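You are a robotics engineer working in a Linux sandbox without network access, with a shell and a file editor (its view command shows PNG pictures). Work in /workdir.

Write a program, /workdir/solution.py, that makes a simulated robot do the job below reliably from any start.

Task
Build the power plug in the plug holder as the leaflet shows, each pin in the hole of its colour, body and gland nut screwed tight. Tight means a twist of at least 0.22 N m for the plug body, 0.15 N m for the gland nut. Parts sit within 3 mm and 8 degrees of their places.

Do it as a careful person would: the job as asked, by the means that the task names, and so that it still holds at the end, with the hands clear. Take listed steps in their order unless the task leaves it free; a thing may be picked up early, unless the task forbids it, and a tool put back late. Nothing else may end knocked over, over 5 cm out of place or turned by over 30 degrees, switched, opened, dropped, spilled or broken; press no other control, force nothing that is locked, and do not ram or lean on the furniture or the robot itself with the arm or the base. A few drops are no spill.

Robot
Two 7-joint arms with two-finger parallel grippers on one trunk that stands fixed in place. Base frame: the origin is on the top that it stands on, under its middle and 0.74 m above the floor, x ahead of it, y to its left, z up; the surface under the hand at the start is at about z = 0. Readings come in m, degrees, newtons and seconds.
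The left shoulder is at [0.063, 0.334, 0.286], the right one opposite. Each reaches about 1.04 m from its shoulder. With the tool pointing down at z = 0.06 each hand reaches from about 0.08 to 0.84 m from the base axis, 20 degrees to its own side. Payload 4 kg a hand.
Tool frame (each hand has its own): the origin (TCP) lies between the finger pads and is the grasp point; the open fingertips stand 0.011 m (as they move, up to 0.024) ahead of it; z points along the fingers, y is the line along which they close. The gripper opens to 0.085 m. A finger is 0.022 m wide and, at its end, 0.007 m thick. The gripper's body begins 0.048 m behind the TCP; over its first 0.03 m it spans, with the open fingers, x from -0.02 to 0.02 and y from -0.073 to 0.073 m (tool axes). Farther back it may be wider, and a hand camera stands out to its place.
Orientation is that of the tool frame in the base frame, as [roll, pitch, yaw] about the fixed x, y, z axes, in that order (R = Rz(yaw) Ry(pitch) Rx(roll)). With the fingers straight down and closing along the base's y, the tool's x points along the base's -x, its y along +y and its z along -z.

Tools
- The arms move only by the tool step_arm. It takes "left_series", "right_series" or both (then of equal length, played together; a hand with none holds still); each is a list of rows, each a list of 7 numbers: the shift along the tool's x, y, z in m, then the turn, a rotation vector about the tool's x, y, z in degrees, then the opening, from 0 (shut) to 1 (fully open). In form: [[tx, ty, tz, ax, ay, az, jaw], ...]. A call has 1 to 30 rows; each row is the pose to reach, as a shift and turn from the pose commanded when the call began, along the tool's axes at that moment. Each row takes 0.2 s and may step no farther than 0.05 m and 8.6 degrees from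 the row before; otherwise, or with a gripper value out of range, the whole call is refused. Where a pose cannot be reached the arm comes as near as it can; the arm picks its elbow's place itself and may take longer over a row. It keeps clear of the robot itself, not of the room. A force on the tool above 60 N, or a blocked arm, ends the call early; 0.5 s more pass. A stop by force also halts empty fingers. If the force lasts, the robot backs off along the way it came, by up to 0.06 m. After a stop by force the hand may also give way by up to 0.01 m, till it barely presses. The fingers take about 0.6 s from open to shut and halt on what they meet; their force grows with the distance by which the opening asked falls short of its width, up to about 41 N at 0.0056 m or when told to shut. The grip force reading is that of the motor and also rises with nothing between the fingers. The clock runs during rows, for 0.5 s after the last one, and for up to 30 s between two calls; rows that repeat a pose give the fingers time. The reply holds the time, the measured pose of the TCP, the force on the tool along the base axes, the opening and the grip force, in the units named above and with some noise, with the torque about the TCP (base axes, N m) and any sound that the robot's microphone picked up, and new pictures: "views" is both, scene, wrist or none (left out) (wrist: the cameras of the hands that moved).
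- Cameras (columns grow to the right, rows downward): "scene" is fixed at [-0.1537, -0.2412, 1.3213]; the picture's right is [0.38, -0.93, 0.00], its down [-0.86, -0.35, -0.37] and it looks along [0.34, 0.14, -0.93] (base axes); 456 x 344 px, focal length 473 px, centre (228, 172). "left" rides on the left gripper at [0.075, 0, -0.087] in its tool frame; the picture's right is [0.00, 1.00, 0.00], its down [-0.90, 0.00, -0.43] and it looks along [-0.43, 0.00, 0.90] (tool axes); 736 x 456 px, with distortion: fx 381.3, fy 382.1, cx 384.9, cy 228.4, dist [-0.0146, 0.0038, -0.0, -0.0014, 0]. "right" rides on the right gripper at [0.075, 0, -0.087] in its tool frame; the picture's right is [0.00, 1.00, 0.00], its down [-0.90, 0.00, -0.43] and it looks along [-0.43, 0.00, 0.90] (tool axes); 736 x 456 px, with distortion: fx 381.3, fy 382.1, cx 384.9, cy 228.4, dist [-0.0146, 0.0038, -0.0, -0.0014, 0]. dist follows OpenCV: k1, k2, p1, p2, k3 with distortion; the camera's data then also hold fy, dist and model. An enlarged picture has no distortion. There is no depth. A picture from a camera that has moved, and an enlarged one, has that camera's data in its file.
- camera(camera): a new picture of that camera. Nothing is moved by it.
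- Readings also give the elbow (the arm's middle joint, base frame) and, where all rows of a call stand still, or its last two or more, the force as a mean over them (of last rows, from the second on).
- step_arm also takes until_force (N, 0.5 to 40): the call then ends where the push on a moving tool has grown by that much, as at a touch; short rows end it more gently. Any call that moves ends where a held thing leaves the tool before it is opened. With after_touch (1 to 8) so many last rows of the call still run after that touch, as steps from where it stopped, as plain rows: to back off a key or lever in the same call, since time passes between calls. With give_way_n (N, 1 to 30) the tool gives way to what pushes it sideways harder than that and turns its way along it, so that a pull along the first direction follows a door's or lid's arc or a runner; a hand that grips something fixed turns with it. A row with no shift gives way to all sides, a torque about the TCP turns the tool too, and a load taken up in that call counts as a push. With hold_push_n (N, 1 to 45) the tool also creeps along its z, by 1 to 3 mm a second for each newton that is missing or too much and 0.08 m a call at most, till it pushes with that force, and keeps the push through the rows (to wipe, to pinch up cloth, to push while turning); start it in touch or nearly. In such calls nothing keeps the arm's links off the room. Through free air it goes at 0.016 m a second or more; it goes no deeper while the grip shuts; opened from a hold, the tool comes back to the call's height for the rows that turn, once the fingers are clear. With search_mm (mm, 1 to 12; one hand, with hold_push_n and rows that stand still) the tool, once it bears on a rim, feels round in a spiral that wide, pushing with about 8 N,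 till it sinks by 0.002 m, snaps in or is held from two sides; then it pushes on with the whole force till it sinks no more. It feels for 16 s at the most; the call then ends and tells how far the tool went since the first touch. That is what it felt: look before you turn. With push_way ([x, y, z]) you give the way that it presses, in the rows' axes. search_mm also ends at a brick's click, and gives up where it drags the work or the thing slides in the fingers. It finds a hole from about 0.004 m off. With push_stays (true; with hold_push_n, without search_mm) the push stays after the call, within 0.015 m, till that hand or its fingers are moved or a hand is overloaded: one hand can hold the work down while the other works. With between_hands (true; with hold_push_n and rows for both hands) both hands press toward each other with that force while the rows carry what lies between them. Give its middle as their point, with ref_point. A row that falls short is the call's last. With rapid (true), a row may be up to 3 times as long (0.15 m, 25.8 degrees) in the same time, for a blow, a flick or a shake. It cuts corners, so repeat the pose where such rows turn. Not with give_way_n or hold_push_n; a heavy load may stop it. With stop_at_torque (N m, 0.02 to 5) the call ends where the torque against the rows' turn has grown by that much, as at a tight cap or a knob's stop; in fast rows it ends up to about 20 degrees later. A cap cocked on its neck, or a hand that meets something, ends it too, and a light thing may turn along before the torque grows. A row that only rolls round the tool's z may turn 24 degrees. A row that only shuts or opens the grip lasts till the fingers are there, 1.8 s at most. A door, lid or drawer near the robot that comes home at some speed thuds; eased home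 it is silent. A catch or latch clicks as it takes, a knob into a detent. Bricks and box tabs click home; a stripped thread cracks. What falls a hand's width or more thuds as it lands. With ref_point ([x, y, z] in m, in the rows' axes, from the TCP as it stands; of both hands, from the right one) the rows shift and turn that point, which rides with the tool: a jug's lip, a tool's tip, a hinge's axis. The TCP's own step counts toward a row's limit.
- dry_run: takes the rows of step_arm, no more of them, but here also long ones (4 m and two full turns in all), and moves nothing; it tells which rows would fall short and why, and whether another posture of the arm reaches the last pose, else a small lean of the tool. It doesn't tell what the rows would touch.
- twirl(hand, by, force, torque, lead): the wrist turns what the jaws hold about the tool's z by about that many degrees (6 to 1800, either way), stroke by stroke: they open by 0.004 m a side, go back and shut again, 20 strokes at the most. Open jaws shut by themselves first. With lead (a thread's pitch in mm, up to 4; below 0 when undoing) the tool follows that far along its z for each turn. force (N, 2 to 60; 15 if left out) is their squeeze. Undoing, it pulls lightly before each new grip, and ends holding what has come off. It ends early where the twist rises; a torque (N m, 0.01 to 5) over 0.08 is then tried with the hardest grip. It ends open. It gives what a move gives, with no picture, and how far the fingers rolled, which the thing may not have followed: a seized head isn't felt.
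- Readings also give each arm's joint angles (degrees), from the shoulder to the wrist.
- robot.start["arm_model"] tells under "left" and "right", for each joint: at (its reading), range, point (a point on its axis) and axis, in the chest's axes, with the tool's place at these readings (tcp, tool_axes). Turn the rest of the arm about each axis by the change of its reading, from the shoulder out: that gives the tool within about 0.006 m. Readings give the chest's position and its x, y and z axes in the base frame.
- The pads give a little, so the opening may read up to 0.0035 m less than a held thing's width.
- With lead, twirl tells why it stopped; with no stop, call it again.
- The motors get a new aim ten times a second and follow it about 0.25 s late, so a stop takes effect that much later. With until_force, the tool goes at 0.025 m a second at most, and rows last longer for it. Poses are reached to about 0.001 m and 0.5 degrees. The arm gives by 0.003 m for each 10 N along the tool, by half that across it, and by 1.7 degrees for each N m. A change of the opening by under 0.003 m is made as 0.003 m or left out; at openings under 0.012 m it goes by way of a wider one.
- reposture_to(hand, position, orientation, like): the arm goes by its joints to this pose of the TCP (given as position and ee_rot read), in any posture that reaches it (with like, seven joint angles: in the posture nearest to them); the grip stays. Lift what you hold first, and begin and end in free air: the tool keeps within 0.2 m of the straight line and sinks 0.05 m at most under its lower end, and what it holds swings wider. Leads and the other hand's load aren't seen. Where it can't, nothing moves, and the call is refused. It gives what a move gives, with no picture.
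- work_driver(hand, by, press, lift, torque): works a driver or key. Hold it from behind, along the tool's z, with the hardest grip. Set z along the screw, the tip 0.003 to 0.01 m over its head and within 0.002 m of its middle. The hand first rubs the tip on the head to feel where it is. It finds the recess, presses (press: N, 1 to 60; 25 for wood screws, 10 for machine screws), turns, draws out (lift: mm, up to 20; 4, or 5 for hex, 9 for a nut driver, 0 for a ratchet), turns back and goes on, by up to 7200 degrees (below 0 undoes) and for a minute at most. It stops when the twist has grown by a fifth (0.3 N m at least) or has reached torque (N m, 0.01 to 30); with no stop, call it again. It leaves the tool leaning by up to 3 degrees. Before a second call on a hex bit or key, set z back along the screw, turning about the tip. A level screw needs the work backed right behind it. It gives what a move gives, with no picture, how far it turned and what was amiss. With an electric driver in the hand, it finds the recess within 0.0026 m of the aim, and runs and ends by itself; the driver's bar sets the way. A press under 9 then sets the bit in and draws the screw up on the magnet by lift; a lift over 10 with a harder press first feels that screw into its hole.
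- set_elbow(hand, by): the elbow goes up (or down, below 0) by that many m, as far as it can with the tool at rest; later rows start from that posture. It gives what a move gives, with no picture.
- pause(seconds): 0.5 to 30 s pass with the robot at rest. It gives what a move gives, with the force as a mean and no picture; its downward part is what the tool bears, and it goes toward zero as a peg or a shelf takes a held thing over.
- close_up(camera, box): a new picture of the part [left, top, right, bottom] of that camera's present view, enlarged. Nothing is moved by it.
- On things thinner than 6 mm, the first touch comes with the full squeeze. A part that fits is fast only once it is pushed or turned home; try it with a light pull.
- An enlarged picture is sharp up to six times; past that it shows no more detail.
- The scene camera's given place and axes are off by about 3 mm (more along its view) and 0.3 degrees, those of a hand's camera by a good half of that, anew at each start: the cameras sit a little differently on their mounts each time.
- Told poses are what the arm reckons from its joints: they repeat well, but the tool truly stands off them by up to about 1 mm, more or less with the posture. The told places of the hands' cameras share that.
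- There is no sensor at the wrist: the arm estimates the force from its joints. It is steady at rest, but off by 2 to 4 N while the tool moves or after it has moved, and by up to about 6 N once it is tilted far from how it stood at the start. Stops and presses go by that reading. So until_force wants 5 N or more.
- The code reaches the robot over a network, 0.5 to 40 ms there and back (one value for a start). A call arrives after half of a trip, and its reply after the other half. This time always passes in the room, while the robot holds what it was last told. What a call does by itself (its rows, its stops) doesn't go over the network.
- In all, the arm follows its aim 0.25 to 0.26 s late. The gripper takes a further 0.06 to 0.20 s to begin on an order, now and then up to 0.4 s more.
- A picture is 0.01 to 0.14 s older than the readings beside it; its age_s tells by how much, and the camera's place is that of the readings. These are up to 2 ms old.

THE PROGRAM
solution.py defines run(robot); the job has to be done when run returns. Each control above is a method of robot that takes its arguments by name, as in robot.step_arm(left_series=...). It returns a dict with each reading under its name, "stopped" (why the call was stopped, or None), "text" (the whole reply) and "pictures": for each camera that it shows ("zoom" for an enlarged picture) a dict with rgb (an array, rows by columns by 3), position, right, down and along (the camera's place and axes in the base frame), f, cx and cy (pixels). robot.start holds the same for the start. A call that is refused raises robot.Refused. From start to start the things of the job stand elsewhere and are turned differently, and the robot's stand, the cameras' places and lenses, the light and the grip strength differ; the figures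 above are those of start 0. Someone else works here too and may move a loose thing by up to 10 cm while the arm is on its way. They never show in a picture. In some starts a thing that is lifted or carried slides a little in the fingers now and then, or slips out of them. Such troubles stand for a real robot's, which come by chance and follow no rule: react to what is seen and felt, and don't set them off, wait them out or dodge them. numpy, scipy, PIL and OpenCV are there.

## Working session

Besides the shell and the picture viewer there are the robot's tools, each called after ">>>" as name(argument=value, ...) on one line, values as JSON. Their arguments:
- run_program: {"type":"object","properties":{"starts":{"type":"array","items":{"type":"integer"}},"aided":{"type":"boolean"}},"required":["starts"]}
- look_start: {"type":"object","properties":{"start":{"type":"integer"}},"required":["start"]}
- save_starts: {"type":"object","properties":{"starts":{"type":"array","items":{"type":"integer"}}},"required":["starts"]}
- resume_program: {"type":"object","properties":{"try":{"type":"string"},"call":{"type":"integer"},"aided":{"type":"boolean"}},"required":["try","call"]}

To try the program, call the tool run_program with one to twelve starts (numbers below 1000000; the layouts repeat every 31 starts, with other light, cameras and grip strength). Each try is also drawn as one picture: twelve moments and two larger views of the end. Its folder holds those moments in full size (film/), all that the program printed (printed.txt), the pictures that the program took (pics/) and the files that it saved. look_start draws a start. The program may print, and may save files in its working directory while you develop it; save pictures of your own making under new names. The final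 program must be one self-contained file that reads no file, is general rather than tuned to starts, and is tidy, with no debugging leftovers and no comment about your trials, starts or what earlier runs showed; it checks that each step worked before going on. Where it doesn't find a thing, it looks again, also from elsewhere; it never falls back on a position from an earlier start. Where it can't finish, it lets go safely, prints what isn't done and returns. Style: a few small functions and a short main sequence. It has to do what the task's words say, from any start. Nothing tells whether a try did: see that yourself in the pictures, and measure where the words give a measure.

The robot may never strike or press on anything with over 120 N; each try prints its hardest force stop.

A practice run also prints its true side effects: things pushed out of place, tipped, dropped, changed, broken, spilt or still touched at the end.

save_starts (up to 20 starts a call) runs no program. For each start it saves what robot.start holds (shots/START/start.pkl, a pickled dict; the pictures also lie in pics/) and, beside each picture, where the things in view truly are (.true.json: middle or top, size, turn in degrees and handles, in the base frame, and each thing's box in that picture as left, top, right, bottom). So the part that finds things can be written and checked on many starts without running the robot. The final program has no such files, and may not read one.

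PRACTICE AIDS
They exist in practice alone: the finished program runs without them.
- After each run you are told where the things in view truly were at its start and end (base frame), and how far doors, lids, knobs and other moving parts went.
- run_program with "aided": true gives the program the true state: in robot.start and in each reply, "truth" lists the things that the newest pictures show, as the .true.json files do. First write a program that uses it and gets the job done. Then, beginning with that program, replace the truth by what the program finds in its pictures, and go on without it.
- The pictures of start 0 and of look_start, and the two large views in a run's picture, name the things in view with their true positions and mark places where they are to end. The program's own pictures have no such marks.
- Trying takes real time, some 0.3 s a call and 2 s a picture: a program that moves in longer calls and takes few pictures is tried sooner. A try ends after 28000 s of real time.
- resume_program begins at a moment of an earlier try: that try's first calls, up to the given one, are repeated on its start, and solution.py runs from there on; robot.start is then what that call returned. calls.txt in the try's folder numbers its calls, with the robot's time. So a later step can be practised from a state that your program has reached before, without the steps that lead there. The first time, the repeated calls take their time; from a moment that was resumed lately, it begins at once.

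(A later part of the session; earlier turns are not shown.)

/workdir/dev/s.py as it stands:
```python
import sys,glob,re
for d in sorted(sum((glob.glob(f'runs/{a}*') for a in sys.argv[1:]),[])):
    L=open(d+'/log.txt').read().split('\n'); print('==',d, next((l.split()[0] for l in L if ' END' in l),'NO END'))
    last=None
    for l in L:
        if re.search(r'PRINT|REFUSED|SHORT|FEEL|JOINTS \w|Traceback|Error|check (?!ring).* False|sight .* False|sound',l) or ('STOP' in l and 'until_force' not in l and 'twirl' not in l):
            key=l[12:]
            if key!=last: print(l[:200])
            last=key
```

>>> run_program(starts=[3,4], aided=true)

```text
start 3: the program ran to its end; ended at 820 s after 579 calls; force stops 0; side effects: none; picture: runs/040_start3/film.png
truly, at the start (base frame, m): plug shell middle [0.251, 0.223, 0.032], turned -50.0 degrees; contact carrier middle [0.157, 0.333, 0.015], turned -112.0 degrees; green contact pin middle [0.28, -0.298, 0.049], turned -90.0 degrees; brown contact pin middle [0.28, -0.184, 0.048], turned -90.0 degrees; grey contact pin middle [0.28, -0.222, 0.048], turned -90.0 degrees; blue contact pin middle [0.28, -0.26, 0.048], turned -90.0 degrees; pin retainer middle [0.426, 0.318, 0.006], turned -40.0 degrees; sealing ring middle [0.367, -0.114, 0.004], turned -168.0 degrees; clamping cage middle [0.442, -0.299, 0.012], turned -3.0 degrees; cable grommet middle [0.331, -0.364, 0.013], turned -4.0 degrees; plug body middle [0.451, 0.018, 0.03], turned -27.0 degrees; gland nut middle [0.197, -0.314, 0.017], turned 58.0 degrees; parts carton middle [0.655, -0.39, 0.075], turned -92.0 degrees; leaflet middle [0.646, -0.008, 0.133], turned -98.0 degrees
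truly, at the end (base frame, m): plug shell middle [0.288, 0.075, 0.042], turned -89.0 degrees; contact carrier middle [0.288, 0.075, 0.069], turned -88.0 degrees; green contact pin middle [0.274, 0.074, 0.062], turned -73.0 degrees; brown contact pin middle [0.285, 0.06, 0.063], turned -30.0 degrees; black contact pin middle [0.301, 0.066, 0.063], turned -30.0 degrees; grey contact pin middle [0.301, 0.084, 0.063], turned -83.0 degrees; blue contact pin middle [0.284, 0.089, 0.063], turned -59.0 degrees; pin retainer middle [0.289, 0.075, 0.092], turned -88.0 degrees; sealing ring middle [0.289, 0.074, 0.071], turned 168.0 degrees; clamping cage middle [0.442, -0.299, 0.012], turned -3.0 degrees; cable grommet middle [0.331, -0.364, 0.013], turned -4.0 degrees; plug body middle [0.451, 0.018, 0.03], turned -27.0 degrees; gland nut middle [0.197, -0.314, 0.017], turned 58.0 degrees
Trying again: the ring slipped out of the fingers.
Not done: ring, body, cage, grommet, nut, because the ring could not be built in.

start 4: the program ran to its end; ended at 481 s after 370 calls; force stops 0; side effects: none; picture: runs/040_start4/film.png
truly, at the start (base frame, m): plug shell middle [0.205, 0.136, 0.032], turned -136.0 degrees; contact carrier middle [0.332, 0.267, 0.015], turned 47.0 degrees; green contact pin middle [0.23, -0.148, 0.049], turned -90.0 degrees; brown contact pin middle [0.23, -0.034, 0.048], turned -90.0 degrees; black contact pin middle [0.23, -0.186, 0.048], turned -90.0 degrees; grey contact pin middle [0.23, -0.072, 0.048], turned -90.0 degrees; blue contact pin middle [0.23, -0.11, 0.048], turned -90.0 degrees; pin retainer middle [0.292, 0.533, 0.006], turned -12.0 degrees; sealing ring middle [0.064, 0.2, 0.004], turned 56.0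 degrees; clamping cage middle [0.363, 0.126, 0.012], turned 116.0 degrees; cable grommet middle [0.07, -0.124, 0.013], turned -74.0 degrees; plug body middle [0.174, 0.356, 0.03], turned 158.0 degrees; gland nut middle [0.351, -0.171, 0.017], turned -167.0 degrees; leaflet middle [0.581, 0.175, 0.133], turned -82.0 degrees; parts carton middle [0.605, -0.24, 0.075], turned -92.0 degrees; parts carton middle [0.605, 0.56, 0.075], turned -87.0 degrees
truly, at the end (base frame, m): plug shell middle [0.238, 0.225, 0.042], turned -88.0 degrees; contact carrier middle [0.332, 0.267, 0.015], turned 47.0 degrees; green contact pin middle [0.23, -0.148, 0.049], turned -90.0 degrees; brown contact pin middle [0.23, -0.034, 0.048], turned -90.0 degrees; black contact pin middle [0.23, -0.186, 0.048], turned -90.0 degrees; grey contact pin middle [0.23, -0.072, 0.048], turned -90.0 degrees; blue contact pin middle [0.23, -0.11, 0.048], turned -90.0 degrees; pin retainer middle [0.292, 0.533, 0.006], turned -12.0 degrees; sealing ring middle [0.064, 0.2, 0.004], turned 56.0 degrees; clamping cage middle [0.363, 0.126, 0.012], turned 116.0 degrees; cable grommet middle [0.07, -0.124, 0.013], turned -74.0 degrees; plug body middle [0.174, 0.356, 0.03], turned 158.0 degrees; gland nut middle [0.351, -0.171, 0.017], turned -167.0 degrees
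Trying again: the fingers missed the carrier.
Trying again: the fingers missed the carrier.
Trying again: the fingers missed the carrier.
Trying again: the fingers missed the carrier.
Trying again: the fingers missed the carrier.
Trying again: the fingers missed the carrier.
Trying again: the fingers missed the carrier.
Trying again: the fingers missed the carrier.
Trying again: the fingers missed the carrier.
Trying again: the fingers missed the carrier.
Trying again: the fingers missed the carrier.
Trying again: the fingers missed the carrier.
Trying again: the fingers missed the carrier.
Trying again: the fingers missed the carrier.
Trying again: the fingers missed the carrier.
Trying again: the fingers missed the carrier.
Trying again: the fingers missed the carrier.
Trying again: the fingers missed the carrier.
Trying again: the fingers missed the carrier.
Trying again: the fingers missed the carrier.
Trying again: the fingers missed the carrier.
Trying again: the fingers missed the carrier.
Trying again: the fingers missed the carrier.
Trying again: the fingers missed the carrier.
Trying again: the fingers missed the carrier.
Trying again: the fingers missed the carrier.
Trying again: the fingers missed the carrier.
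Trying again: the fingers missed the carrier.
Trying again: the fingers missed the carrier.
Not done: carrier, green pin, brown pin, black pin, grey pin, blue pin, retainer, ring, body, cage, grommet, nut, because the carrier could not be built in.
```

```bash
cd /workdir && python3 dev/s.py 040 | head -150; wc -l src/*
```

```text
== runs/040_start3 819.8
 340.8 #223    travel left JOINTS retainer 6.5s [ 57.  15.   3. 125.  -1.  40. -48.] off [ 0.  0.  0. -0.]
 363.8 #245    step_arm STOP stopped in row 5 (left hand): the held thing left the tool [ 1.2 -0.1  0.4] z 0.0818 []
 363.8 #245 PRINT Trying again: the ring slipped out of the fingers.
 811.0 #575 PRINT Not done: ring, body, cage, grommet, nut, because the ring could not be built in.
== runs/040_start4 480.9
 147.4 #67     FEEL [ -0.7  -0.5 -20. ] ["right joints allow a turn about the tool's z of: [170.0, -250.0]", 'the right tool went since the first touch: [-0.0007, -0.0005, 0.0]']
 171.0 #86  PRINT Trying again: the fingers missed the carrier.
 471.7 #366 PRINT Not done: carrier, green pin, brown pin, black pin, grey pin, blue pin, retainer, ring, body, cage, grommet, nut, because the carrier could not be built in.
   83 src/1_geometry.py
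  145 src/2_shapes.py
  168 src/3_vision.py
  167 src/4_room.py
   75 src/5_finding.py
  227 src/6_hand.py
  501 src/7_job.py
 1366 total
```

```bash
cd /workdir && cat src/6_hand.py
```

```text
# ---------------------------------------------------------------- a hand

@dataclass
class Way:
    """Tool poses in a straight run, the last of which a hand can travel to in the given posture."""
    hand: "Hand"
    poses: np.ndarray
    posture: np.ndarray
    cost: float


class Hand:
    CAMERA = frame((0.075, 0, -0.0873)) @ turn("zy", [90, -25.47])
    PARKED = np.radians([50, -26, -45, 49, 76, 112, -32])  # drawn back above its own base

    def __init__(self, robot, side, bench):
        self.robot, self.side, self.bench, self.reply = robot, side, bench, robot.start
        self.arm = Arm(robot.start["arm_model"][side], np.array(robot.start["chest position"]))
        self.lens = Camera(robot.start["pictures"][side], np.eye(4))
        self.aim, self.jaw = self.pose, Fingers.OPEN
        self.mount, self.mount_score = self.CAMERA, 0.3
        self.other = self.way = self.held = self.grasp = None
        self.parked, self.still, self.barred = False, False, []

    pose = property(lambda self: frame(self.reading("position")) @ turn("xyz", self.reading("ee_rot")))
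    posture = property(lambda self: np.radians(self.reading("joint angles")))
    opening = property(lambda self: self.reading("opening"))
    fingers = property(lambda self: [(Fingers(self.opening), self.pose)])

    def reading(self, name):
        return self.reply[f"{self.side}_{name}"]

    # ------------------------------------------------------------ clearance

    def balls(self, posture):
        """Balls that cover the whole arm."""
        *links, tools = self.arm.links(posture[None])
        return np.vstack([self.arm.column, *(link[0] for link in links), carry_balls(tools[0], Fingers(0.085).balls()[-16:])])

    def gaps(self, postures, balls, other, ignore=()):
        """The distances of the arm's balls, and of the tool's, from everything else."""
        upper, fore, wrist, tools = self.arm.links(postures)
        tool, arm = carry_balls(tools, balls), np.concatenate([upper[:, 2:], fore, wrist], 1)
        front = np.concatenate([wrist, tool], 1)
        own = np.minimum(ball_gap(front, self.arm.column), ball_gap(front[:, 2:], upper))
        robot = np.minimum(own, ball_gap(np.concatenate([arm, tool], 1), other) - 0.02)
        return np.c_[robot, self.bench.gap(arm)], self.bench.gap(tool, ignore)

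    def ways(self, runs, openings, ignore=()):
        """The best way along each run of tool poses, or None where the arm can't follow it or has no room."""
        runs, ways = np.asarray(runs), [None] * len(runs)
        balls = np.vstack([Fingers(opening).balls() for opening in openings])
        roomy = self.bench.gap(carry_balls(runs, balls), ignore).min((1, 2)) > 0
        for pose in self.barred:
            roomy &= np.abs(runs[:, 0] - pose).max((1, 2)) > 0.05
        which = np.repeat(np.flatnonzero(roomy), 5)
        if not len(which):
            return ways
        postures, costs = self.arm.guesses(runs[roomy, 0], 5), np.zeros(len(which))
        other = self.other.balls(self.PARKED)
        for step in range(runs.shape[1]):
            postures, good = self.arm.solve(runs[which, step], postures)
            arm, tool = self.gaps(postures, balls, other, ignore)
            tight = np.c_[arm, tool + np.where(balls[:, 3] < 0.01, 0.01, 0)].min(1)
            slack = np.minimum(postures - self.arm.low, self.arm.high - postures).min(1)
            costs = np.maximum(costs, 2 * np.maximum(1 - tight / 0.02, 0) + np.maximum(1 - slack / 0.15, 0))
            good &= arm.min(1) > 0.002
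            which, postures, costs = which[good], postures[good], costs[good]
            if not len(which):
                return ways
        costs += 0.5 * np.abs(postures[:, 2]) + 0.04 * np.abs(postures - self.posture).sum(1)
        for best in np.argsort(-costs):
            ways[which[best]] = Way(self, runs[which[best]], postures[best], costs[best])
        return ways

    def loaded(self):
        """Balls that cover the hand and what it holds, in the tool frame."""
        load = carry(inv(self.grasp), self.held.shape.hull[::3]) if self.held else np.zeros((0, 3))
        return np.vstack([Fingers(self.opening).balls(), np.insert(load, 3, 0.003, axis=1)])

    def keeps_clear(self, postures, margin):
        """Whether all of the arm keeps the margin on the path, or near its ends only gains room."""
        gaps = np.hstack(self.gaps(postures, self.loaded(), self.other.balls(self.other.posture), [self.held]))
        leaving, arriving = np.maximum.accumulate(gaps), np.maximum.accumulate(gaps[::-1])[::-1]
        return (gaps > np.minimum(margin, np.minimum(leaving, arriving) - 0.003)).all()

    def glide(self, way):
        """Tool poses that lead to the way over whatever stands between; a held part stays as low as it can. Or None."""
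        postures, balls = np.linspace(self.posture, way.posture, 41), self.loaded()
        tools = self.arm.forward(postures)[2]
        tools[[0, -1]] = self.aim, way.poses[-1]
        run = np.cumsum([0, *np.linalg.norm(np.diff(tools[:, :2, 3], axis=0), axis=1)])
        for margin in (0.02, 0.006):
            path = tools.copy()
            heights, left = path[:, 2, 3], np.arange(len(path))
            heights[1:-1] = 0 if self.held else np.linspace(*heights[[0, -1]], len(path))[1:-1]
            while len(left) and heights.max() < 0.6:
                left = left[self.bench.gap(carry_balls(path[left], balls), [self.held]).min(1) < margin]
                heights[left] += 0.008
            heights[:] = np.max(heights - 1.2 * np.abs(run - run[:, None]), 1)
            solved, good = self.arm.solve(path, postures)
            if not len(left) and good.all() and np.abs(np.diff(solved, axis=0)).max() < 0.5 and self.keeps_clear(solved, 0.005):
                return [*path, way.poses[-1]]
        return None

    def route(self, goal):
        """Postures that lead clear of everything from here to the goal."""
        ends = np.array([self.posture, goal])
        tools = self.arm.forward(ends)[2]
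        raised = [self.arm.solve(lift(height) @ tools, ends)[0] for height in (0.06, 0.14, 0.25)]
        stock = self.arm.stock[:4000]
        stock = stock[self.arm.forward(stock)[2][:, 2, 3] > 0.3]
        detours = stock[np.argsort(np.linalg.norm((stock - ends[:, None]) * [3, 3, 2, 2, 1, 1, 0.5], axis=2).sum(0))[:25]]
        upright = ends * [1, 0, 1, 1, 1, 1, 1]
        routes = [[], *raised, upright[:1], upright, *([a, via, b] for via in detours for a, b in raised[:2])]
        for margin, vias in itertools.product((0.025, 0.008, 0), routes):
            corners = [ends[0], *vias, goal]
            legs = [np.linspace(a, b, 2 + int(np.abs(b - a).max() / 0.04)) for a, b in itertools.pairwise(corners)]
            if self.keeps_clear(np.vstack(legs), margin):
                return corners
        raise Trouble(f"no clear route for the {self.side} arm")

    # ------------------------------------------------------------ moving

    def call(self, tool, **arguments):
        try:
            self.reply = getattr(self.robot, tool)(**arguments)
        except self.robot.Refused as refusal:
            raise Trouble(f"{tool} was refused: {refusal}") from None
        stopped, self.still = self.reply["stopped"], tool == "pause"
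        if stopped:
            self.aim = self.pose
        if self.held and not self.held.fills(self.opening):
            part, self.held = self.held, None
            part.lose(self.pose[:3, 3])
            raise Trouble(f"the {part.name} slipped out of the fingers")
        return stopped

    def step(self, poses, **options):
        rows = [[*change[:3, 3], *rotvec(change), self.jaw / Fingers.OPEN] for change in inv(self.aim) @ poses]
        self.aim = poses[-1]
        return self.call("step_arm", views="none", **{f"{self.side}_series": rows}, **options)

    def move(self, *goals, step=0.04, rest=0, **options):
        """Go straight from goal to goal, and rest for so many rows. Tells whether the tool got there."""
        poses = np.array([*paced(np.array([self.aim, *goals]), step), *rest * goals[-1:]])
        for leg in np.array_split(poses, 1 + len(poses) // 23):
            if self.step(leg, **options) or np.linalg.norm((self.pose - self.aim)[:3, 3]) > 0.008:
                self.aim = self.pose
                return False
        return True

    def feel_in(self):
        """Feel round, bearing down lightly, till the held part sinks into its place."""
        self.step(np.array(2 * [self.aim]), hold_push_n=10, search_mm=3, push_way=(-self.aim[2, :3]).tolist())
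        self.aim = self.pose

    def grip(self, opening):
        if self.jaw != min(opening, Fingers.OPEN):
            self.jaw = min(opening, Fingers.OPEN)
            self.move(self.aim, rest=1)

    def let_go(self, opening):
        self.held = None
        self.grip(opening)

    def follow(self, corners, goal=None):
        """Go by the joints through the postures, in stages so short that the tool keeps to that path."""
        stages = np.vstack([np.linspace(a, b, 2 + int(np.abs(b - a)[:6].max() / 0.9))[1:] for a, b in itertools.pairwise(corners)])
        tools = self.arm.forward(stages)[2]
        if goal is not None:
            tools[-1] = goal
        for posture, tool in zip(stages, tools):
            angles = Rotation.from_matrix(tool[:3, :3]).as_euler("xyz", degrees=True)
            stopped = self.call("reposture_to", hand=self.side, position=tool[:3, 3].tolist(), orientation=angles.tolist(),
                                like=np.degrees(posture).tolist())
            if stopped:
                raise Trouble(f"the {self.side} arm was stopped on its way: {stopped}")
            self.aim = tool

    def park(self):
        if not self.parked:
            self.follow(self.route(self.PARKED))
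            self.parked = True

    def travel(self, way):
        """Go to the outer end of the way. A way that can't be reached is not planned again."""
        self.other.park()
        if not self.held:
            self.grip(Fingers.OPEN)
        path = None if self.parked else self.glide(way)
        self.parked, self.way = False, way
        try:
            if not (path and self.move(*path, step=0.025 if self.held else 0.045)):
                self.follow(self.route(way.posture), way.poses[-1])
        except Trouble:
            self.barred.append(way.poses[0])
            raise

    # ------------------------------------------------------------ looking

    def camera(self, tool):
        return self.lens.but(pose=tool @ self.mount)

    def settle(self):
        if not self.still:
            self.call("pause", seconds=0.5)

    def glance(self):
        """The whole picture of the hand's camera. With the fingers open, it also tells how the camera sits."""
        self.settle()
        view = View(self.robot.camera(camera=self.side)["pictures"][self.side], self.CAMERA)
        if self.opening > Fingers.OPEN - 0.001:
            score, motion = fit(view, [(Bare(Fingers(Fingers.OPEN)), np.eye(4))], view.pose, [1.5, 1.5, 2, 0.12, 0.12, 0.12])
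            if score > self.mount_score:
                self.mount, self.mount_score = inv(motion) @ self.CAMERA, score
        return view.but(pose=self.pose @ self.mount)

    def look(self, shape, pose, margin=0.008):
        """An enlarged picture of a shape."""
        self.settle()
        camera = self.camera(self.pose)
        pixels, margin = camera.pixels(carry(pose, shape.hull)), 1000 * margin / camera.pixel_size(pose[:3, 3])
        corner = np.clip(pixels.min(0) - margin, 0, camera.size - 40)
        box = np.r_[corner, np.clip(pixels.max(0) + margin, corner + 40, camera.size)].astype(int).tolist()
        return View(self.robot.close_up(camera=self.side, box=box)["pictures"]["zoom"], camera.pose)
```

```bash
cd /workdir && head -c 29000 src/7_job.py
```

```text
# ---------------------------------------------------------------- the plug

@dataclass(eq=False)
class Part(Thing):
    """A part of the plug. Heights are above its own bottom."""
    width: float  # between the fingers
    hold: float  # how far down the fingers take it
    base: Thing  # what it goes onto
    seat: np.ndarray  # its pose on the base
    clear: float  # how far down there is room for the fingers once it is seated
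    slack: float  # so far above its seat it has surely entered
    spins: int = 0  # in how many turns it fits; 0 for any
    thread: tuple = None  # lead (mm), travel and twist
    last_seen, misses = None, 0
    fell = verified = upset = on_plug = tight = False

    is_pin = property(lambda self: isinstance(self.shape, Pin))
    lying = property(lambda self: 45 < tilt(self.pose) < 135)
    on_mat = property(lambda self: carry(self.pose, self.shape.hull)[:, 2].min() < 0.004)
    loose = property(lambda self: self.width + 0.016)
    place = property(lambda self: self.base.pose @ self.seat @ lift(-self.thread[1] if self.tight else 0))

    def fills(self, opening):
        return 0.6 * self.width < opening < self.width + 0.005

    def lose(self, point):
        self.pose, self.last_seen, self.fell, self.verified, self.on_plug = None, point, True, False, False

    def grasps(self, lean):
        """Tool poses with that lean that take the part as it lies."""
        if self.lying:
            spot = carry(self.pose, (0, 0, self.hold + 0.005))
            spot[2] = max(spot[2] - 0.008, 0.002)
            yaws = np.degrees(np.arctan2(self.pose[1, 2], self.pose[0, 2])) + np.array([0, 180])
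        else:
            spot = carry(self.pose, (0, 0, self.hold if tilt(self.pose) < 90 else min(0.016, self.shape.height - 0.003)))
            yaws = [heading(self.pose) + yaw for yaw in range(0, 360, 15) if self.shape is not CARRIER or abs(wrap(yaw, 180)) <= 45]
        corner = frame((-0.007 * np.sign(lean), 0.0268 * (self.shape is RING), -Fingers(self.width).tip))
        return [frame(spot) @ lift(0.004 * abs(np.sin(np.radians(lean)))) @ pointing(yaw, lean) @ corner for yaw in yaws]

    def lowest(self, grasp):
        """The height of the fingertips' lowest corner on the part."""
        return carry(grasp, [(x, 0, Fingers(self.width).tip) for x in (-0.01, 0.01)])[:, 2].min()

    def seatable(self, grasp):
        return abs(lean_of(grasp)) < 65 and self.clear - self.lowest(grasp) < self.slack - 0.001


def plug(holder):
    """The parts in the leaflet's order."""
    shell = Part("shell", SHELL, "red", 0.0587, 0.032, holder, lift(0.010), 0.024, 0.003, spins=1)
    carrier = Part("carrier", CARRIER, "light", 0.0449, 0.021, shell, lift(0.044), 0.018, 0.009, spins=1)
    pins = [Part(f"{colour} pin", shape, "any", 0.0108, shape.height - 0.017, carrier,
                 frame(np.r_[hole, 50.5] / 1000) @ lift(-shape.height), shape.height + 0.002, 0.038)
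            for colour, hole, shape in zip(PIN_COLOURS, HOLES, [EARTH_PIN] + 4 * [PIN])]
    body = Part("body", BODY, "light", 0.0583, 0.023, shell, lift(0.061), 0, 0.003, thread=(3, 0.006, 0.45))
    return [shell, carrier, *pins,
            Part("retainer", RETAINER, "yellow", 0.0484, 0.0025, carrier, lift(0.032), -0.01, 0.005, spins=5),
            Part("ring", RING, "yellow", 0.005, 0.003, shell, lift(0.047), 0.05, 0.055),
            body,
            Part("cage", CAGE, "light", 0.0275, 0.018, body, lift(0.064), 0.013, 0.009),
            Part("grommet", GROMMET, "black", 0.0268, 0.017, body, lift(0.072), 0.014, 0.009),
            Part("nut", NUT, "red", 0.0449, 0.012, body, lift(0.0745), 0, 0.003, thread=(2.5, 0.0065, 0.35))]


def lean_of(tool):
    return np.degrees(np.arctan2(-tool[2, 0], -tool[2, 2]))


def yaw_of(tool):
    return np.degrees(np.arctan2(-tool[0, 1], tool[1, 1]))


def awkwardness(lean):
    return 0.03 * abs(lean) + 0.01 * max(lean, 0)


def cheapest(ways):
    return min(filter(None, ways), key=lambda way: way.cost, default=None)


def flipped(shape, pose):
    return pose @ lift(shape.height) @ turn("x", 180)


def hooked(bearing):
    """The pose of a ring, on its seat, that hangs on the shell's neck with its high side at the bearing."""
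    return turn("z", bearing) @ frame((-0.0013, 0, 0.012)) @ turn("y", -14) @ lift(-0.004)


def stripes(view, cage):
    """How strongly the near wall of the cage is striped towards its top."""
    eye = carry(inv(cage), view.eye)
    angles = np.arctan2(eye[1], eye[0]) + np.linspace(-1, 1, 60)
    band = np.c_[0.014 * np.cos(angles), 0.014 * np.sin(angles), 0.0195 + 0 * angles]
    return np.abs(np.diff(sample(view.rgb, view.pixels(carry(cage, band))).mean(1))).sum()


def keyed_by_colour(view, carrier):
    """The carrier's pose, turned by so many holes that their colours agree."""
    costs = colour_costs(view, carry(carrier, np.array([circle(6.3, 30, *hole)[:, 0] for hole in HOLES]) / 1000))
    return carrier @ turn("z", 72 * np.argmin([np.trace(np.roll(costs, -step, 0)) for step in range(5)]))


# ---------------------------------------------------------------- the job

class Job:
    VIEWPOINTS = [(0.28, -0.26, 180), (0.08, -0.14, 0), (0.28, 0.26, 180), (0.08, 0.14, 0), (0.16, 0.42, -120),
                  (0.3, 0, 180), (0.3, 0.42, -120), (0.16, -0.42, 120), (0.2, 0.1, 90), (0.2, -0.1, -90)]
    LEANS = (0, -15, 15, -30, 30, -45, 45, -60, 60)

    def __init__(self, robot):
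        self.holder, self.rack = Thing("holder", HOLDER, "light"), Thing("rack", RACK, "light")
        self.parts, self.stack = plug(self.holder), [self.holder]
        self.bench = Bench([self.holder, self.rack, *self.parts])
        left, right = self.hands = [Hand(robot, side, self.bench) for side in ("left", "right")]
        left.other, right.other = right, left

    pieces = property(lambda self: [(thing.shape, thing.pose) for thing in self.stack])
    top = property(lambda self: max(thing.pose[2, 3] + thing.shape.height for thing in self.stack))

    def reach(self, runs, openings, ignore=(), extra=0):
        """Bring whichever hand does it best to any of the runs, each of which may cost extra. Gives the way."""
        ways = []
        for hand in self.hands:
            for way, cost in zip(hand.ways(runs, openings, ignore), np.broadcast_to(extra, len(runs))):
                if way:
                    way.cost += cost + 0.4 * hand.parked
                    ways.append(way)
        if not ways:
            raise Trouble("neither hand has room there")
        way = cheapest(ways)
        way.hand.travel(way)
        return way

    # ------------------------------------------------------------ finding

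    def aim_camera(self, point, yaw, distance=0.5, leans=(-25, 0)):
        """Bring a hand's camera to look at the point, if possible with that yaw and the first lean."""
        turns, leans = np.array(list(itertools.product(range(-180, 180, 20), leans))).T
        back = frame(-carry(Hand.CAMERA, (0, 0, distance)))
        runs = [[frame(point) @ pointing(yaw + angle, lean) @ back] for angle, lean in zip(turns, leans)]
        return self.reach(runs, [Fingers.OPEN], extra=0.015 * np.abs(turns) + 0.04 * np.abs(leans - leans[0])).hand

    def search(self, things, viewpoints, first=1):
        """Look down from one viewpoint after another, the first few at least, till all things are found."""
        views = []
        for count, (x, y, yaw) in enumerate(viewpoints, 1):
            try:
                views.append(self.aim_camera((x, y, 0), yaw).glance())
                self.bench.note(views[-1])
            except Trouble as trouble:
                print(f"No look at [{x:.2f}, {y:.2f}]: {trouble}.")
            for thing in things * (count >= first):
                if thing.pose is None:
                    thing.pose = find(thing, views, self.bench, least=0.6 if count < len(viewpoints) else 0.45)
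            if all(thing.pose is not None for thing in things):
                self.bench.chart()
                return views
        raise Trouble("the " + " and the ".join(thing.name for thing in things if thing.pose is None) + " can't be found")

    def survey(self):
        """Find all things, the holder's mark, and which pin stands where in the rack."""
        for hand in self.hands:
            x, y, z = hand.aim[:3, 3]
            hand.move(frame((x - 0.1, np.clip(y, -0.36, 0.36), z + 0.1), hand.aim[:3, :3]))
        loose = sorted((part for part in self.parts if not part.is_pin), key=lambda part: -part.shape.height)
        views = self.search([self.holder, self.rack, *loose], self.VIEWPOINTS, first=5)
        sides, mark = [self.holder.pose, self.holder.pose @ turn("z", 180)], circle(3, 10, x=43.3)[:, 0] / 1000
        self.holder.pose = max(sides, key=lambda pose: sum(sample(view.masks["yellow"], view.pixels(carry(pose, mark))).sum() for view in views))
        self.read_rack()

    def read_rack(self):
        for yaw in (180, 0, 90):
            hand = self.aim_camera(self.rack.centre + [0, 0, 0.04], heading(self.rack.pose) + yaw, 0.28, leans=[0])
            view = hand.look(RACK, self.rack.pose @ lift(0.03), margin=0.03)
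            pieces = [(RACK, self.rack.pose), *((PIN, self.rack.pose @ socket) for socket in SOCKETS)]
            score, motion = fit(view, pieces, self.rack.pose, [4, 4, 1, 0.2, 0.2, 3], hand.fingers)
            if score > 0.3:
                self.rack.pose = motion @ self.rack.pose
                poses = [self.rack.pose @ socket for socket in SOCKETS]
                fronts = [0.0053 * (view.eye - pose[:3, 3]) / np.linalg.norm((view.eye - pose[:3, 3])[:2]) * [1, 1, 0] for pose in poses]
                sleeves = [carry(pose, np.linspace((0, 0, 0.069), (0, 0, 0.079), 9)) + front for pose, front in zip(poses, fronts)]
                pins = [part for part in self.parts if part.is_pin]
                for socket, colour in zip(*linear_sum_assignment(colour_costs(view, np.array(sleeves)))):
                    pins[colour].pose = poses[socket]
                return
        raise Trouble("the pins don't show in the rack")

    def sight(self, hand, part, afresh):
        """Measure a loose part closely; afresh, also which way round it is. Tells whether it is there."""
        view, shape = hand.look(part.shape, part.pose, margin=0.012), part.shape
        hiding = hand.fingers + [(RACK, self.rack.pose)] + self.pieces * (not part.on_mat)
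        poses = [part.pose] + [flipped(shape, part.pose)] * int(afresh and part.fell and shape.height > shape.radius)
        spread = [1, 5, 5, 8, 4, 0.01] if part.lying else [5, 5, 1, 0.3, 0.3, 8 if part.spins else 0.01]
        if part.lying and abs(part.pose[2, 1]) > 0.7:
            spread = [5, 1, 5, 4, 8, 0.01]
        fits = [measure(view, shape, [pose], spread, hiding) for pose in poses]
        if afresh and part.spins:
            fits = [measure(view, shape, likely_spins(view, shape, pose, hiding), [1, 1, 1, 0.3, 0.3, 4], hiding) for _, pose in fits]
        score, pose = best(fits)
        if score < 0.25 or part.on_mat and match(view, part, pose)[0] < 0.3:
            return False
        if shape is CARRIER and tilt(pose) < 45:
            pose = keyed_by_colour(view, pose)
        if shape is CAGE:
            pose = max(pose, flipped(shape, pose), key=lambda pose: stripes(view, pose))
        part.pose, part.verified = pose, True
        return True

    def sight_stack(self, hand, hiding=()):
        """Measure the holder with all that is in it."""
        view = hand.look(HOLDER, self.holder.pose @ np.diag([0.8, 0.8, self.top / HOLDER.height, 1]), margin=0.004)
        score, motion = fit(view, self.pieces, self.holder.pose, [3, 3, 1, 0.2, 0.2, 2], [*hand.fingers, *hiding])
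        if score < 0.25:
            hand.barred.append(hand.way.poses[0])
            raise Trouble("the plug doesn't show in the holder")
        for thing in self.stack:
            thing.pose = motion @ thing.pose
        return view, motion

    def sight_held(self, hand, part):
        """Measure how the part sits in the fingers, where it may have slid or swung."""
        pose = hand.pose @ inv(hand.grasp)
        view, hiding = hand.look(part.shape, pose, margin=0.012), hand.fingers + self.pieces
        pivot = frame(carry(hand.pose, (0, 0, Fingers(part.width).tip - 0.008)), hand.pose[:3, :3])
        fits = []
        for slide, swing in ((0, 0), (0.004, 0), (0.008, 0), (0.002, 0.12), (0.002, -0.12)):
            start, doubt = lift(-slide) @ nudge([0, 0, 0, 0, swing, 0], pivot) @ pose, 2 if slide else 1
            score, motion = fit(view, [(part.shape, start)], pivot, doubt * np.array([1.5, 0.5, 1.5, 0.3, 2, 2 if part.spins else 0.3]), hiding)
            fits.append((score - 0.05 * doubt, motion @ start))
        score, pose = best(fits)
        if score < 0.2:
            raise Trouble(f"the {part.name} doesn't show in the fingers")
        hand.grasp = inv(pose) @ hand.pose
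        return pose

    # ------------------------------------------------------------ planning

    def rise(self, part, grasp):
        """How far above its seat the part is clear of the plug, and the fingers are clear of the seated part."""
        return 0.012 + max(self.top - part.place[2, 3], part.shape.height - part.lowest(grasp))

    def placings(self, hand, part, grasps):
        """For each grasp, the best way to seat the part: from beside the plug, where the camera sees both, over it and down."""
        spins = [turn("z", angle) for angle in range(0, 360, 360 // part.spins if part.spins else 15)]
        top, runs = np.r_[self.holder.pose[:2, 3], self.top], []
        for grasp in grasps:
            column, row = np.int32(hand.lens.size * [0.52, 0.27])
            if silhouette(hand.camera(grasp), part.shape, np.eye(4))[:row + 20, column].any():
                column *= 0.45
            for spin in spins:
                seated = part.place @ spin @ grasp
                above = lift(self.rise(part, grasp)) @ seated
                aside = top - hand.camera(above).at_height((column, row), self.top)
                runs.append([lift(max(0, part.clear - part.lowest(grasp))) @ seated, above, frame(aside / 2) @ above, frame(aside) @ above])
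        ways = hand.ways(runs, [part.width, Fingers.OPEN], [*self.stack, part])
        return [cheapest(ways[start:start + len(spins)]) for start in range(0, len(ways), len(spins))]

    def settings(self, hand, part, grasp):
        """The best way to set the part down where both hands have room for it: upright if the grasp allows it."""
        spots = self.bench.GRID[::4, ::4][self.bench.mat[::4, ::4]]
        room = self.bench.gap(np.insert(spots + [0, 0, 0.06], 3, 0, axis=1), [part]) > 0.0599
        for thing in self.bench.things:
            if thing.pose is not None and thing is not part:
                room &= thing.gap(spots) > 0.075
        spots = spots[room]
        far = sum(np.abs(np.linalg.norm(spots - each.arm.base, axis=1) - 0.42) for each in (hand, *self.hands))
        for pose in [np.eye(4)] * (not part.is_pin) + [laid(part.shape), laid(part.shape) @ turn("z", 180)]:
            tool = pose @ turn("z", -yaw_of(grasp)) @ grasp
            later = [pointing(0, np.copysign(45, pose[0, 2] * np.cos(np.radians(yaw_of(tool)))))] * int(tilt(pose) > 45)
            runs = [[frame(spot) @ turn("z", yaw) @ tool for tool in (*(frame(tool[:3, 3]) @ turn("z", yaw_of(tool)) @ each for each in later), lift(0.002) @ tool, lift(0.03) @ tool)]
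                    for spot in spots[np.argsort(far)[:6]] for yaw in range(0, 360, 30)]
            way = runs and abs(lean_of(tool)) < 65 and cheapest(hand.ways(runs, [part.width, part.loose], [part]))
            if way:
                way.cost += 2 * (tilt(pose) > 45)
                return way
        return None

    def pickings(self, hand, part, lean):
        """The ways to take the part with that lean, the best first."""
        top, runs = carry(part.pose, part.shape.hull)[:, 2].max(), []
        for tool in part.grasps(lean):
            near = lift(top + 0.02 - carry(tool, (0, 0, Fingers(part.width).tip))[2]) @ tool
            runs.append([tool, lift(0.015) @ tool, near, near @ lift(-0.07)])
        ignore = [part] if part.on_mat else [part, *self.stack]
        return sorted(filter(None, hand.ways(runs, [part.width, part.loose], ignore)), key=lambda way: way.cost)

    def plan(self, part):
        """The best way to take the part so that it can be seated, or else so that it can be set down in a better place."""
        plans, ways = [], []
        for lean, hand in itertools.product(self.LEANS, self.hands):
            if plans and min(cost for cost, _ in plans) < awkwardness(lean) + 1.2 and not part.lying:
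                break
            picks = self.pickings(hand, part, lean)[:None if part.spins else 2]
            ways += [(way.cost + awkwardness(lean), way) for way in picks[:1]]
            picks = [way for way in picks if part.seatable(inv(part.pose) @ way.poses[0]) and not (part.spins and part.lying)]
            for pick, placing in zip(picks, self.placings(hand, part, [inv(part.pose) @ way.poses[0] for way in picks]) if picks else ()):
                if placing:
                    cost = pick.cost + placing.cost + 0.2 * hand.parked + awkwardness(lean) / 2 + awkwardness(lean_of(placing.poses[0]))
                    plans.append((cost + 0.1 * np.abs(placing.posture - pick.posture).max() * (part.spins == 1), pick))
        for cost, pick in ways if not plans else ():
            setting = self.settings(pick.hand, part, inv(part.pose) @ pick.poses[0])
            if setting:
                plans.append((cost + setting.cost, pick))
        return min(plans, key=lambda plan: plan[0], default=(0, None))[1]

    # ------------------------------------------------------------ handling

    def dismiss(self, part):
        """The part is not where it was thought to be."""
        if not part.verified:
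            part.mistaken += (part.centre,)
        part.lose(part.centre)

    def pick(self, part):
        """Look at the part from far and from near. If it lies as planned, take it."""
        way, planned = self.plan(part), part.pose
        if not way:
            self.dismiss(part)
            raise Trouble(f"there is no room to take the {part.name}")
        hand, (tool, _, near, _) = way.hand, way.poses
        hand.travel(way)
        for afresh in (True, False):
            if not afresh:
                hand.move(near)
            if not self.sight(hand, part, afresh):
                return self.dismiss(part)
            if part.spins > 1:
                part.pose = part.pose @ turn("z", -72 * round(heading(inv(planned) @ part.pose) / 72))
            change = inv(planned) @ part.pose
            if np.linalg.norm(change[:3, 3]) > 0.006 or np.linalg.norm(rotvec(change)) > 8:
                return None
        tool, near = part.pose @ inv(planned) @ [tool, near]
        hand.jaw = part.loose
        hand.move(near, rest=2)
        hand.move(tool, until_force=10, step=0.005)
        if np.linalg.norm((hand.pose - tool)[:3, 3]) < 0.003:
            hand.grip(0)
            if part.fills(hand.opening):
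                hand.held, hand.grasp, part.upset, part.misses = part, inv(part.pose) @ hand.pose, part.lying, 0
            else:
                hand.grip(part.loose)
        hand.move(near, step=0.02)
        if not hand.held:
            raise Trouble(f"the fingers missed the {part.name}")

    def put(self, hand, part):
        """Put the held part on the plug; if this grasp won't do for that, set it down to take it anew."""
        fit_for_it = part.misses < 3 and part.seatable(hand.grasp) and not (part.spins and part.upset)
        way = fit_for_it and self.placings(hand, part, [hand.grasp])[0]
        part.misses += 1
        if way:
            hand.travel(way)
            self.insert(hand, part)
        else:
            self.set_down(hand, part)

    def insert(self, hand, part):
        """Measure the held part and its place, lower it in, and let go if it has entered."""
        held = self.sight_held(hand, part)
        view, _ = self.sight_stack(hand, [(part.shape, held)])
        hiding = [piece for piece in self.pieces if piece[1] is not part.base.pose] + hand.fingers + [(part.shape, held)]
        score, pose = measure(view, part.base.shape, [part.base.pose], [0.5, 0.5, 0.2, 0.05, 0.05, 2], hiding)
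        place = (pose if score > 0.3 else part.base.pose) @ part.seat
        spin = heading(inv(place) @ held)
        seated = place @ turn("z", spin - wrap(spin, 360 / part.spins) if part.spins else spin) @ hand.grasp
        above = lift(self.rise(part, hand.grasp)) @ seated
        hand.move(above, step=0.02)
        hand.move(lift(max(-0.003, part.clear - part.lowest(hand.grasp))) @ seated, until_force=10, step=0.004)
        if (hand.pose - seated)[2, 3] > part.slack:
            hand.feel_in()
        if (hand.pose - seated)[2, 3] < part.slack:
            hand.let_go(part.loose)
            part.pose, part.on_plug, hand.jaw = place, True, Fingers.OPEN
        hand.move(above, step=0.02)
        if hand.held:
            raise Trouble(f"the {part.name} didn't go in")

    def set_down(self, hand, part):
        way = self.settings(hand, part, hand.grasp)
        if not way:
            raise Trouble(f"there is no room to set the {part.name} down")
        hand.travel(way)
        down = lift(-0.002) @ way.poses[-2]
        hand.move(lift(-0.003) @ down, until_force=8, step=0.003)
        hand.let_go(part.loose)
        part.pose = down @ inv(hand.grasp)
        hand.move(lift(0.08) @ down, step=0.02)

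    def over_plug(self, part, runs, openings=(Fingers.OPEN,), extra=0):
        """Bring a hand over the part on the plug along the best of the runs. Gives the hand, and the run as measured from there."""
        way = self.reach(runs, openings, [*self.stack, part], extra)
        motion = self.sight_stack(way.hand, [(part.shape, part.pose)])[1]
        part.pose = motion @ part.pose
        return way.hand, motion @ way.poses

    def check(self, part, swing=0):
        """Measure the part on the plug, with the hand swung round by so much. Tells whether it sits in its place."""
        yaws, yaw = np.arange(0, 360, 15), next(yaw_of(hand.aim) for hand in self.hands if not hand.parked)
        spot = frame((*self.holder.pose[:2, 3], max(self.top, part.place[2, 3] + part.shape.height) + 0.04))
        hand, _ = self.over_plug(part, [[spot @ pointing(yaw + angle, 0)] for angle in yaws], extra=0.02 * np.maximum(swing - np.abs(wrap(yaws)), 0))
        view = hand.look(part.shape, part.place @ lift(0.005), margin=0.012)
        if part.shape is RING:
            poses, spread = [part.place @ hooked(bearing) for bearing in range(0, 360, 45)], [0.7, 0.7, 2, 4, 4, 0.01]
        else:
            poses, spread = [part.place @ lift(height) for height in (0.008, 0.018)], [1, 1, 3, 1, 1, 3 if part.spins else 0.01]
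        seated, raised = (measure(view, part.shape, some, spread, hand.fingers + self.pieces) for some in ([part.place], poses))
        score, part.pose = best([(seated[0] + 0.03, seated[1]), raised])
        if score < 0.2:
            part.lose(part.place[:3, 3])
            raise Trouble(f"the {part.name} doesn't show on the plug")
        change = inv(part.place) @ part.pose
        return abs(change[2, 3]) < 0.0025 and tilt(change) < 4

    def unhook(self, ring):
        """Stroke the low side of a ring that hangs on the shell's neck upwards, so that it comes level and drops."""
        low = np.degrees(np.arctan2(ring.pose[1, 2], ring.pose[0, 2]))
        half, tip = Fingers.OPEN / 2, Fingers(Fingers.OPEN).tip
        path = [(0.0278, 0.0005), (0.0278, 0.013), (half, 0.013), (half, 0.0005), (half, 0.08)]
        runs = [[frame(ring.place[:3, 3]) @ turn("z", low) @ frame((radius - half, 0, height + tip)) @ pointing(yaw, 0)
                 for radius, height in path] for yaw in (-90, 90)]
        hand, (pressed, raised, away, beside, above) = self.over_plug(ring, runs)
        if hand.move(beside, until_force=10, step=0.005):
            hand.move(pressed, step=0.003)
            hand.move(raised, step=0.002)
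            hand.move(away, step=0.004)
        hand.move(above)

    def screw(self, part):
        """Turn the part home, a third of a turn at a time so that the hand's camera stays clear."""
        lead, _, twist = part.thread
        grip = frame(part.pose[:3, 3]) @ lift(part.hold + Fingers(part.width).tip)
        runs = [[*(grip @ pointing(yaw - angle, 0) for angle in (135, 90, 45, -15, 0)), lift(part.shape.height + 0.01) @ grip @ pointing(yaw, 0)]
                for yaw in range(0, 360, 15)]
        hand, (*_, start, above) = self.over_plug(part, runs, [part.width, part.loose])
        hand.jaw = part.loose
        hand.move(start, until_force=10, step=0.005)
        for _ in range(16):
            stopped = hand.call("twirl", hand=hand.side, by=120, force=20, torque=twist, lead=lead)
            hand.aim, part.tight = hand.pose, "rose to the torque" in (stopped or "")
            hand.move(frame((*start[:2, 3], hand.pose[2, 3]), start[:3, :3]))
            if part.tight:
                break
        hand.jaw = Fingers.OPEN
        hand.move(above)

    def finish(self, part):
        """Look at a part that is on the plug and do what it still needs. Tells whether it needed nothing."""
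        seated = self.check(part) and (part.shape is not RING or self.check(part, swing=120))
        if seated and (part.tight or not part.thread):
            return True
        if seated:
            self.screw(part)
        elif part.shape is RING:
            self.unhook(part)
        elif part.tight:
            raise Trouble(f"the {part.name} is tight but not home")
        else:
            part.on_plug = False
            raise Trouble(f"the {part.name} doesn't sit in its place")
        return False

    def build_in(self, part):
        """Take whichever step the part needs next, till it is in its place."""
        for _ in range(30):
            try:
                hand = next((hand for hand in self.hands if hand.held), None)
                if hand:
                    self.put(hand, part)
                elif part.pose is None:
                    self.search([part], [(*part.last_seen[:2], 180), *self.VIEWPOINTS])
                elif not part.on_plug:
                    self.pick(part)
                elif self.finish(part):
                    return self.stack.append(part)
            except Trouble as trouble:
                print(f"Trying again: {trouble}.")
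        raise Trouble(f"the {part.name} could not be built in")

    def withdraw(self):
        for hand in self.hands:
            try:
                if hand.held:
                    self.set_down(hand, hand.held)
                hand.park()
            except Trouble as trouble:
                print(f"The {hand.side} hand stays where it is: {trouble}.")


def run(robot):
    job = Job(robot)
    try:
        job.survey()
        for part in job.parts:
            job.build_in(part)
    except Trouble as trouble:
        print(f"Not done: {', '.join(part.name for part in job.parts if part not in job.stack)}, because {trouble}.")
    job.withdraw()
```

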